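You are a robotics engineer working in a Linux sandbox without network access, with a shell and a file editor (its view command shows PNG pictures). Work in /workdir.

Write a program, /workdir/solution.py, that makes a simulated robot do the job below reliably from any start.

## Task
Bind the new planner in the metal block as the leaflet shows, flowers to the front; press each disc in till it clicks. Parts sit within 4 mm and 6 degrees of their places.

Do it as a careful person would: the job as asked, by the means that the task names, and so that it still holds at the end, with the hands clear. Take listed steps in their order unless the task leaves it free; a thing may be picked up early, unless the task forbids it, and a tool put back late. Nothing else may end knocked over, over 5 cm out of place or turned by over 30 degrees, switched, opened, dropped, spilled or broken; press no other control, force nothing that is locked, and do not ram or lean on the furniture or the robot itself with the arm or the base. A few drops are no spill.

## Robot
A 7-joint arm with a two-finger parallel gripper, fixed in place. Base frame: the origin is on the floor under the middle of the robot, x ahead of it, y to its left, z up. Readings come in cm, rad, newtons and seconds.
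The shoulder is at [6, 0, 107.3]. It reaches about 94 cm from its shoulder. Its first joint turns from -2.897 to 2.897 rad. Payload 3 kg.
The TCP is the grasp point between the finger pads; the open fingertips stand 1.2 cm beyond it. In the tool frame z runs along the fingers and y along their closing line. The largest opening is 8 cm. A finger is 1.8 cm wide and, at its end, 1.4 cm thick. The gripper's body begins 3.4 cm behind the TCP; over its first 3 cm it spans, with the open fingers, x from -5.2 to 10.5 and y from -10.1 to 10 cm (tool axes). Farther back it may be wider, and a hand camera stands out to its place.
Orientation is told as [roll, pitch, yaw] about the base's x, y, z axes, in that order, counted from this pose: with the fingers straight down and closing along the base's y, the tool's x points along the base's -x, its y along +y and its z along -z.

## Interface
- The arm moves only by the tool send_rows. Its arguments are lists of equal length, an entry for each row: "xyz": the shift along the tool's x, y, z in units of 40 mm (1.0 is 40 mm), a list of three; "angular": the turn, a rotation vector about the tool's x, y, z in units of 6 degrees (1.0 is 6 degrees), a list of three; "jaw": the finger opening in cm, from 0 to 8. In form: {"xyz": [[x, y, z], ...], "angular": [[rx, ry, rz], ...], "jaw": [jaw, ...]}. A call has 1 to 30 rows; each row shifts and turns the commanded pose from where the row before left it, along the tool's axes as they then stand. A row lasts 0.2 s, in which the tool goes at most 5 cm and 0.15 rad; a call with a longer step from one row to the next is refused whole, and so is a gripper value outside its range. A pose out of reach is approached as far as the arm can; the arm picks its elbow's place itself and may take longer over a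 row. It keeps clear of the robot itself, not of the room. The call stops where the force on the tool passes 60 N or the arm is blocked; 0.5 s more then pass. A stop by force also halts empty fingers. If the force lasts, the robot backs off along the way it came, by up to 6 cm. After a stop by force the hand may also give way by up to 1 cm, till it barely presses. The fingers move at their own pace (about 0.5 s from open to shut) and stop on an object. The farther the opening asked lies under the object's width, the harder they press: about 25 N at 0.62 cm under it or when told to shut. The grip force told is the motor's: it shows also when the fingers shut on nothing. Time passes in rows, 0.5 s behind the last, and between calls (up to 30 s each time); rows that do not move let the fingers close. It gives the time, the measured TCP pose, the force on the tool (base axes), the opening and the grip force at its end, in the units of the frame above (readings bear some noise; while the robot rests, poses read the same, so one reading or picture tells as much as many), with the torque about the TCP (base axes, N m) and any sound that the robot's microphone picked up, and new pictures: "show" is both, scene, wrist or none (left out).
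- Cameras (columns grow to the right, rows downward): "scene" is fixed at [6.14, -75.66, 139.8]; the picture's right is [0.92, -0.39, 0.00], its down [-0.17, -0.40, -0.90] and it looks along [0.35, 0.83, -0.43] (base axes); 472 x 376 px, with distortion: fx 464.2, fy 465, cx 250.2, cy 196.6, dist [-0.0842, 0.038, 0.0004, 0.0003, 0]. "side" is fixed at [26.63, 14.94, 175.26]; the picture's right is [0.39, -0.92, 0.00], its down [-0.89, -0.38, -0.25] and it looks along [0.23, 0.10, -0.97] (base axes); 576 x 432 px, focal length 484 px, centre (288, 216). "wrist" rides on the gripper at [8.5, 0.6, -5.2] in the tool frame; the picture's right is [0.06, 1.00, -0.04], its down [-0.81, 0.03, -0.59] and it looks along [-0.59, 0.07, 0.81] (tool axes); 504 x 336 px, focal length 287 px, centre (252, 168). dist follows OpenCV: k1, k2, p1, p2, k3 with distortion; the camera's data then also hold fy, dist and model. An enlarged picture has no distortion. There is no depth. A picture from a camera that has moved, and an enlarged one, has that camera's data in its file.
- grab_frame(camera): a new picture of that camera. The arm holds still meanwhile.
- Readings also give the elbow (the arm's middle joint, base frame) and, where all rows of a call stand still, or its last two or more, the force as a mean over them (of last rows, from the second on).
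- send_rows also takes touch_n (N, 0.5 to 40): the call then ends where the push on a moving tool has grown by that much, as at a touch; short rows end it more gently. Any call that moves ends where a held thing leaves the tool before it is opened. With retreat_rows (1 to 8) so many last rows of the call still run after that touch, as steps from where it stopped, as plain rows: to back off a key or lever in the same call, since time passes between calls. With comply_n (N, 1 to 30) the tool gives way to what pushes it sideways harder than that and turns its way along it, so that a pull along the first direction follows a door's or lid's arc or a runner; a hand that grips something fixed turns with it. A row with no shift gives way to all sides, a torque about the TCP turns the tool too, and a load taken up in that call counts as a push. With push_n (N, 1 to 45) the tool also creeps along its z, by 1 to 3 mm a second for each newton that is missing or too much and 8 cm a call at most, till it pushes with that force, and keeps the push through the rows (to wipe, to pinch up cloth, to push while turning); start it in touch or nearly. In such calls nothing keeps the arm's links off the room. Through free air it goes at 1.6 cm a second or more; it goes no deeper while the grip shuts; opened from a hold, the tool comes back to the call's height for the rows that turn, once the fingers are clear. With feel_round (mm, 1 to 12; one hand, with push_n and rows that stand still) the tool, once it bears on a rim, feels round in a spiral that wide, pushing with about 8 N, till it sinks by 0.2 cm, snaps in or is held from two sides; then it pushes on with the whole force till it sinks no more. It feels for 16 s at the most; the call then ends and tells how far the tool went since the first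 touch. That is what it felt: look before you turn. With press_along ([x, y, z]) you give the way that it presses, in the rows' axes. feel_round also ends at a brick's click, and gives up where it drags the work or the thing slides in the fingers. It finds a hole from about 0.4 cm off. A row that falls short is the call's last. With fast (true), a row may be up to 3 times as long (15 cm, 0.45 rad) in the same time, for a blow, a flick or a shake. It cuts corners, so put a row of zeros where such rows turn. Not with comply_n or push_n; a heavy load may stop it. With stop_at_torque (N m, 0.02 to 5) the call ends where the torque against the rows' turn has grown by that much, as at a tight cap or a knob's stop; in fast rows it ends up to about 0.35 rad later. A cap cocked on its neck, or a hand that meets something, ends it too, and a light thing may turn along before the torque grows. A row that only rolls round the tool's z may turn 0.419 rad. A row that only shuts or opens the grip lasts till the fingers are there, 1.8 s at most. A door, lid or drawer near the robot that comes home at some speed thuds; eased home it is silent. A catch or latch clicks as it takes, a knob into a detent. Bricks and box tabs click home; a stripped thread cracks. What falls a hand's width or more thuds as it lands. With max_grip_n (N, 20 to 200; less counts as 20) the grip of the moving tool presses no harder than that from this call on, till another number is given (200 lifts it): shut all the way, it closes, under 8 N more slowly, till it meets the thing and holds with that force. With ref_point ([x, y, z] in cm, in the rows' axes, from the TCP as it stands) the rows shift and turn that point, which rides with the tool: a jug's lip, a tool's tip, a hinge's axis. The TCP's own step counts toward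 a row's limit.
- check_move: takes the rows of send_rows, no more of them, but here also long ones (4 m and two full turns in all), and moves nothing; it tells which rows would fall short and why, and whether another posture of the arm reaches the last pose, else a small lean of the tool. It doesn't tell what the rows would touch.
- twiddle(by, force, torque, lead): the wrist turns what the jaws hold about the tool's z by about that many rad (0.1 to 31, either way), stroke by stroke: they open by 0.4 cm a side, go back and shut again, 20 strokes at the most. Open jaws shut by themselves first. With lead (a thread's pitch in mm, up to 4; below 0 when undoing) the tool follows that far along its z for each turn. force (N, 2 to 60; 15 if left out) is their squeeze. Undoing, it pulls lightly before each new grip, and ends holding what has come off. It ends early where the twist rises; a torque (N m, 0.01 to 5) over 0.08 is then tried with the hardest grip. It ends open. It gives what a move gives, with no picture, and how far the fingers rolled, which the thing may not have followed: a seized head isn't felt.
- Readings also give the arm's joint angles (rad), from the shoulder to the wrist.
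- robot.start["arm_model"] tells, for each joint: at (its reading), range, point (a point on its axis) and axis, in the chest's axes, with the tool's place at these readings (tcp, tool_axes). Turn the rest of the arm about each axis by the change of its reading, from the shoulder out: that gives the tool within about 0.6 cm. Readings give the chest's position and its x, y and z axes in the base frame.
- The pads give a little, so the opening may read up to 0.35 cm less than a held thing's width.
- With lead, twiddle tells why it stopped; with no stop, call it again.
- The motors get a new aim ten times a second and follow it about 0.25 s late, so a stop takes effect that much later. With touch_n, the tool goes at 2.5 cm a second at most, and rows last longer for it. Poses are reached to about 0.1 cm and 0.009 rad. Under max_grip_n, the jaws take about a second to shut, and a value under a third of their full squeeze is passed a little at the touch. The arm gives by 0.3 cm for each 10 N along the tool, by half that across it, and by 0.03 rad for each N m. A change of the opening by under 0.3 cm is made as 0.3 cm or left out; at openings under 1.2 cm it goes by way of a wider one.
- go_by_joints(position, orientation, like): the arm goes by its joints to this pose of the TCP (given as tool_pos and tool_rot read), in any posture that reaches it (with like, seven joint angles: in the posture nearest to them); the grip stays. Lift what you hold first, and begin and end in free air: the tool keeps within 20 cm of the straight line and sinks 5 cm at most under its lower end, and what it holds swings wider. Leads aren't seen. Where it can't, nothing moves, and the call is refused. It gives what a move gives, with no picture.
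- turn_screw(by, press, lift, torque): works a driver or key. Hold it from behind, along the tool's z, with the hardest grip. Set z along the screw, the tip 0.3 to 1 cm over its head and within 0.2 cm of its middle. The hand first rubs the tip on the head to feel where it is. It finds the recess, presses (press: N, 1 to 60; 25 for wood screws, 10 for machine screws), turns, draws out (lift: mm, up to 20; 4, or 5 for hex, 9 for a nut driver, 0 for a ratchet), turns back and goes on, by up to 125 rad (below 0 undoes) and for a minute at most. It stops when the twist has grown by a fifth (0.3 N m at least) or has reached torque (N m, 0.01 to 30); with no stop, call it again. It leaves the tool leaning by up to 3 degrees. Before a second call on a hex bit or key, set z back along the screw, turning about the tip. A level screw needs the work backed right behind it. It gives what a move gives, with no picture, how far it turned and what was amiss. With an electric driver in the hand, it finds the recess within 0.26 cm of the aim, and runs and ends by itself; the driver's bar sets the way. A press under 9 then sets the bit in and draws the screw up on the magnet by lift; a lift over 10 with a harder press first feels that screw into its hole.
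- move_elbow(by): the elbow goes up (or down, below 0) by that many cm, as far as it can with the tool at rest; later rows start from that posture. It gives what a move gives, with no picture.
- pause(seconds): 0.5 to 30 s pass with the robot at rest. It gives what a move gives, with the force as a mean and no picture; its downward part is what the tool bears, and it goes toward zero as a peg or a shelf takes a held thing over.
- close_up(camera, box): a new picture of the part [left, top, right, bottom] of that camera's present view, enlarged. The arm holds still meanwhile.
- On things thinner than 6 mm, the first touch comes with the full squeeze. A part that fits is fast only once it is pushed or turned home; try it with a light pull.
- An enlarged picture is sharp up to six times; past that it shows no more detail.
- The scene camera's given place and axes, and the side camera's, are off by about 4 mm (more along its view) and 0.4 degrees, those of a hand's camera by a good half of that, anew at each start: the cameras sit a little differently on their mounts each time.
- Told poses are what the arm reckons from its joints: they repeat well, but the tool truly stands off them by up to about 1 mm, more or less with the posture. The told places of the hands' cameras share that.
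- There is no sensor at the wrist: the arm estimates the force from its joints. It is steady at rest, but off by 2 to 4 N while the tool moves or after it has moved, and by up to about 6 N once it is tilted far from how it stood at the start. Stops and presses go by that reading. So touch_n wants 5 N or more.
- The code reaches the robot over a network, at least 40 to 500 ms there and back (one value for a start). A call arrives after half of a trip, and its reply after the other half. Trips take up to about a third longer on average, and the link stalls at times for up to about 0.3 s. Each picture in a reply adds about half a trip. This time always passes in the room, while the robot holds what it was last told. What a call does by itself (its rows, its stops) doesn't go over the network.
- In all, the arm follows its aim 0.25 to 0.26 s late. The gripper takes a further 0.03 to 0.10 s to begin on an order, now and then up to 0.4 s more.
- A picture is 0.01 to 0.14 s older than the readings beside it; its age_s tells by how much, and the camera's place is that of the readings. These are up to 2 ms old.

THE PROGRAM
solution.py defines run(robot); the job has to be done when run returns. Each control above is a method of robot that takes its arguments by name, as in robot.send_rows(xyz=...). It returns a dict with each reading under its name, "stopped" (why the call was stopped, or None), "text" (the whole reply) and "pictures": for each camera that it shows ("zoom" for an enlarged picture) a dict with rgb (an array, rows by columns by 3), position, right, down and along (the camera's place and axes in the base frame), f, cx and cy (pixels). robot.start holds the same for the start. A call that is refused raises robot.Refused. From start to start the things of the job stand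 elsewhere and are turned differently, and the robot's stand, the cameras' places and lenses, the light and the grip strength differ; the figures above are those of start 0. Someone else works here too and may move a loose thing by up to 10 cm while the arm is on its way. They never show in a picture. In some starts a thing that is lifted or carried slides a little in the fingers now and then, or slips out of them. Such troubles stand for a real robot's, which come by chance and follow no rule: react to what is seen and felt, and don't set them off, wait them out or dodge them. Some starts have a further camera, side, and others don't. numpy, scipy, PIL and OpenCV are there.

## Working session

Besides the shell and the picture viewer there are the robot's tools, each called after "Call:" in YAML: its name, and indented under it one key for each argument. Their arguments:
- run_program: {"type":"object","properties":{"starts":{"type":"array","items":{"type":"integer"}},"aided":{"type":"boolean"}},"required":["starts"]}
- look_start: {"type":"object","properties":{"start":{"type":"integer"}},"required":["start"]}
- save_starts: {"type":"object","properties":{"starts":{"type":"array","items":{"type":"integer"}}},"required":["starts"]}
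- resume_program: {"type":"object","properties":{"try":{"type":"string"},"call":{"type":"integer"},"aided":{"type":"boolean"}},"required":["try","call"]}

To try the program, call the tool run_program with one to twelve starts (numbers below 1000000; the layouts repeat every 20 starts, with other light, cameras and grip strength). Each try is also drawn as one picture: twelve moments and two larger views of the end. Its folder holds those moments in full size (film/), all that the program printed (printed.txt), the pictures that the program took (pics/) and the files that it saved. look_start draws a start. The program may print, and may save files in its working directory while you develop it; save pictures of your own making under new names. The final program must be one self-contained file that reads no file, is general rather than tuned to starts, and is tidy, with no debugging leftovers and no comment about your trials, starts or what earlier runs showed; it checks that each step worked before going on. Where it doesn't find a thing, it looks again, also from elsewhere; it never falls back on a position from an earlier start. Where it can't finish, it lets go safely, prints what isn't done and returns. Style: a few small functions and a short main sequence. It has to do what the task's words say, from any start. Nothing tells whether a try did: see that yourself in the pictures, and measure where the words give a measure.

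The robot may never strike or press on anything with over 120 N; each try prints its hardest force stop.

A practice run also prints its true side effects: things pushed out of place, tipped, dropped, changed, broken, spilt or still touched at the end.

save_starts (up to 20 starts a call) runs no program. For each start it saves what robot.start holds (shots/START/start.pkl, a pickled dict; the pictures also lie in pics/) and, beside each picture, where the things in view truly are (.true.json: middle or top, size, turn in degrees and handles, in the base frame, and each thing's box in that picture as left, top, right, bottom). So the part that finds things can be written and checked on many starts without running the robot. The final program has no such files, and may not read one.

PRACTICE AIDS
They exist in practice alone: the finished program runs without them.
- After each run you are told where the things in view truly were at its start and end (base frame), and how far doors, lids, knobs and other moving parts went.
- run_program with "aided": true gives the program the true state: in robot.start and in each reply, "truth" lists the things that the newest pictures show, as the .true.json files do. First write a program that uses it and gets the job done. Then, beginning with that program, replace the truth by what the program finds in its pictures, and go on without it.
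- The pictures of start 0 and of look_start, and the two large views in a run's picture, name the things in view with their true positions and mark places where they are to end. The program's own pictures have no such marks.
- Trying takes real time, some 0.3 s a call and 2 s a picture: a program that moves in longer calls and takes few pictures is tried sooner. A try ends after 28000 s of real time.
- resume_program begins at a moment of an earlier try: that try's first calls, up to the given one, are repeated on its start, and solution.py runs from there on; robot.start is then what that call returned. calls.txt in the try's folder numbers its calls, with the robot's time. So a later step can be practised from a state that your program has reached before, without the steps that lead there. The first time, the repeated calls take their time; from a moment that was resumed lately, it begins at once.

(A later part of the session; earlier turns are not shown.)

View /workdir/v/m.png

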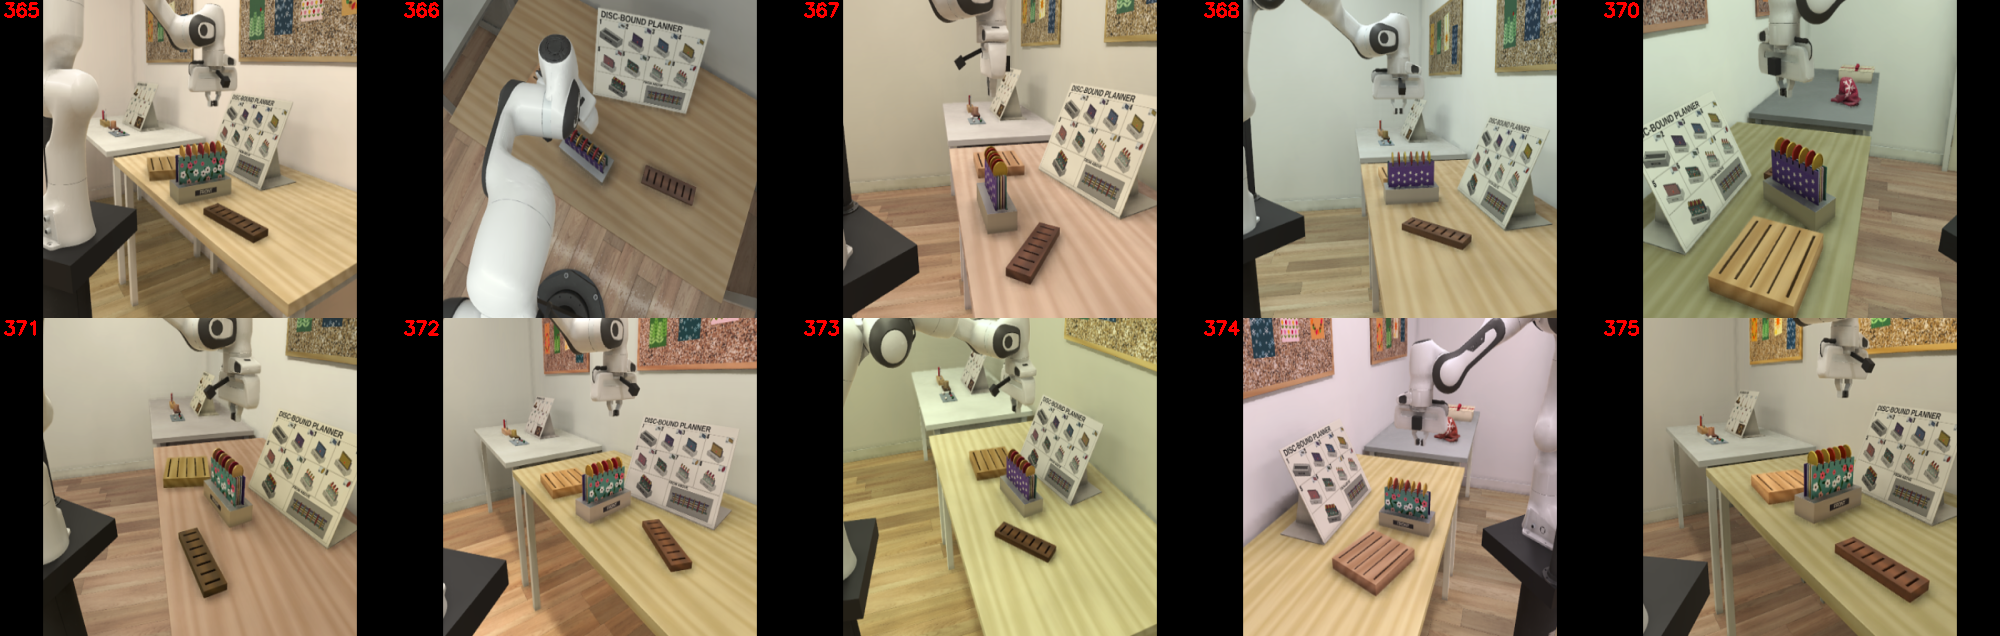

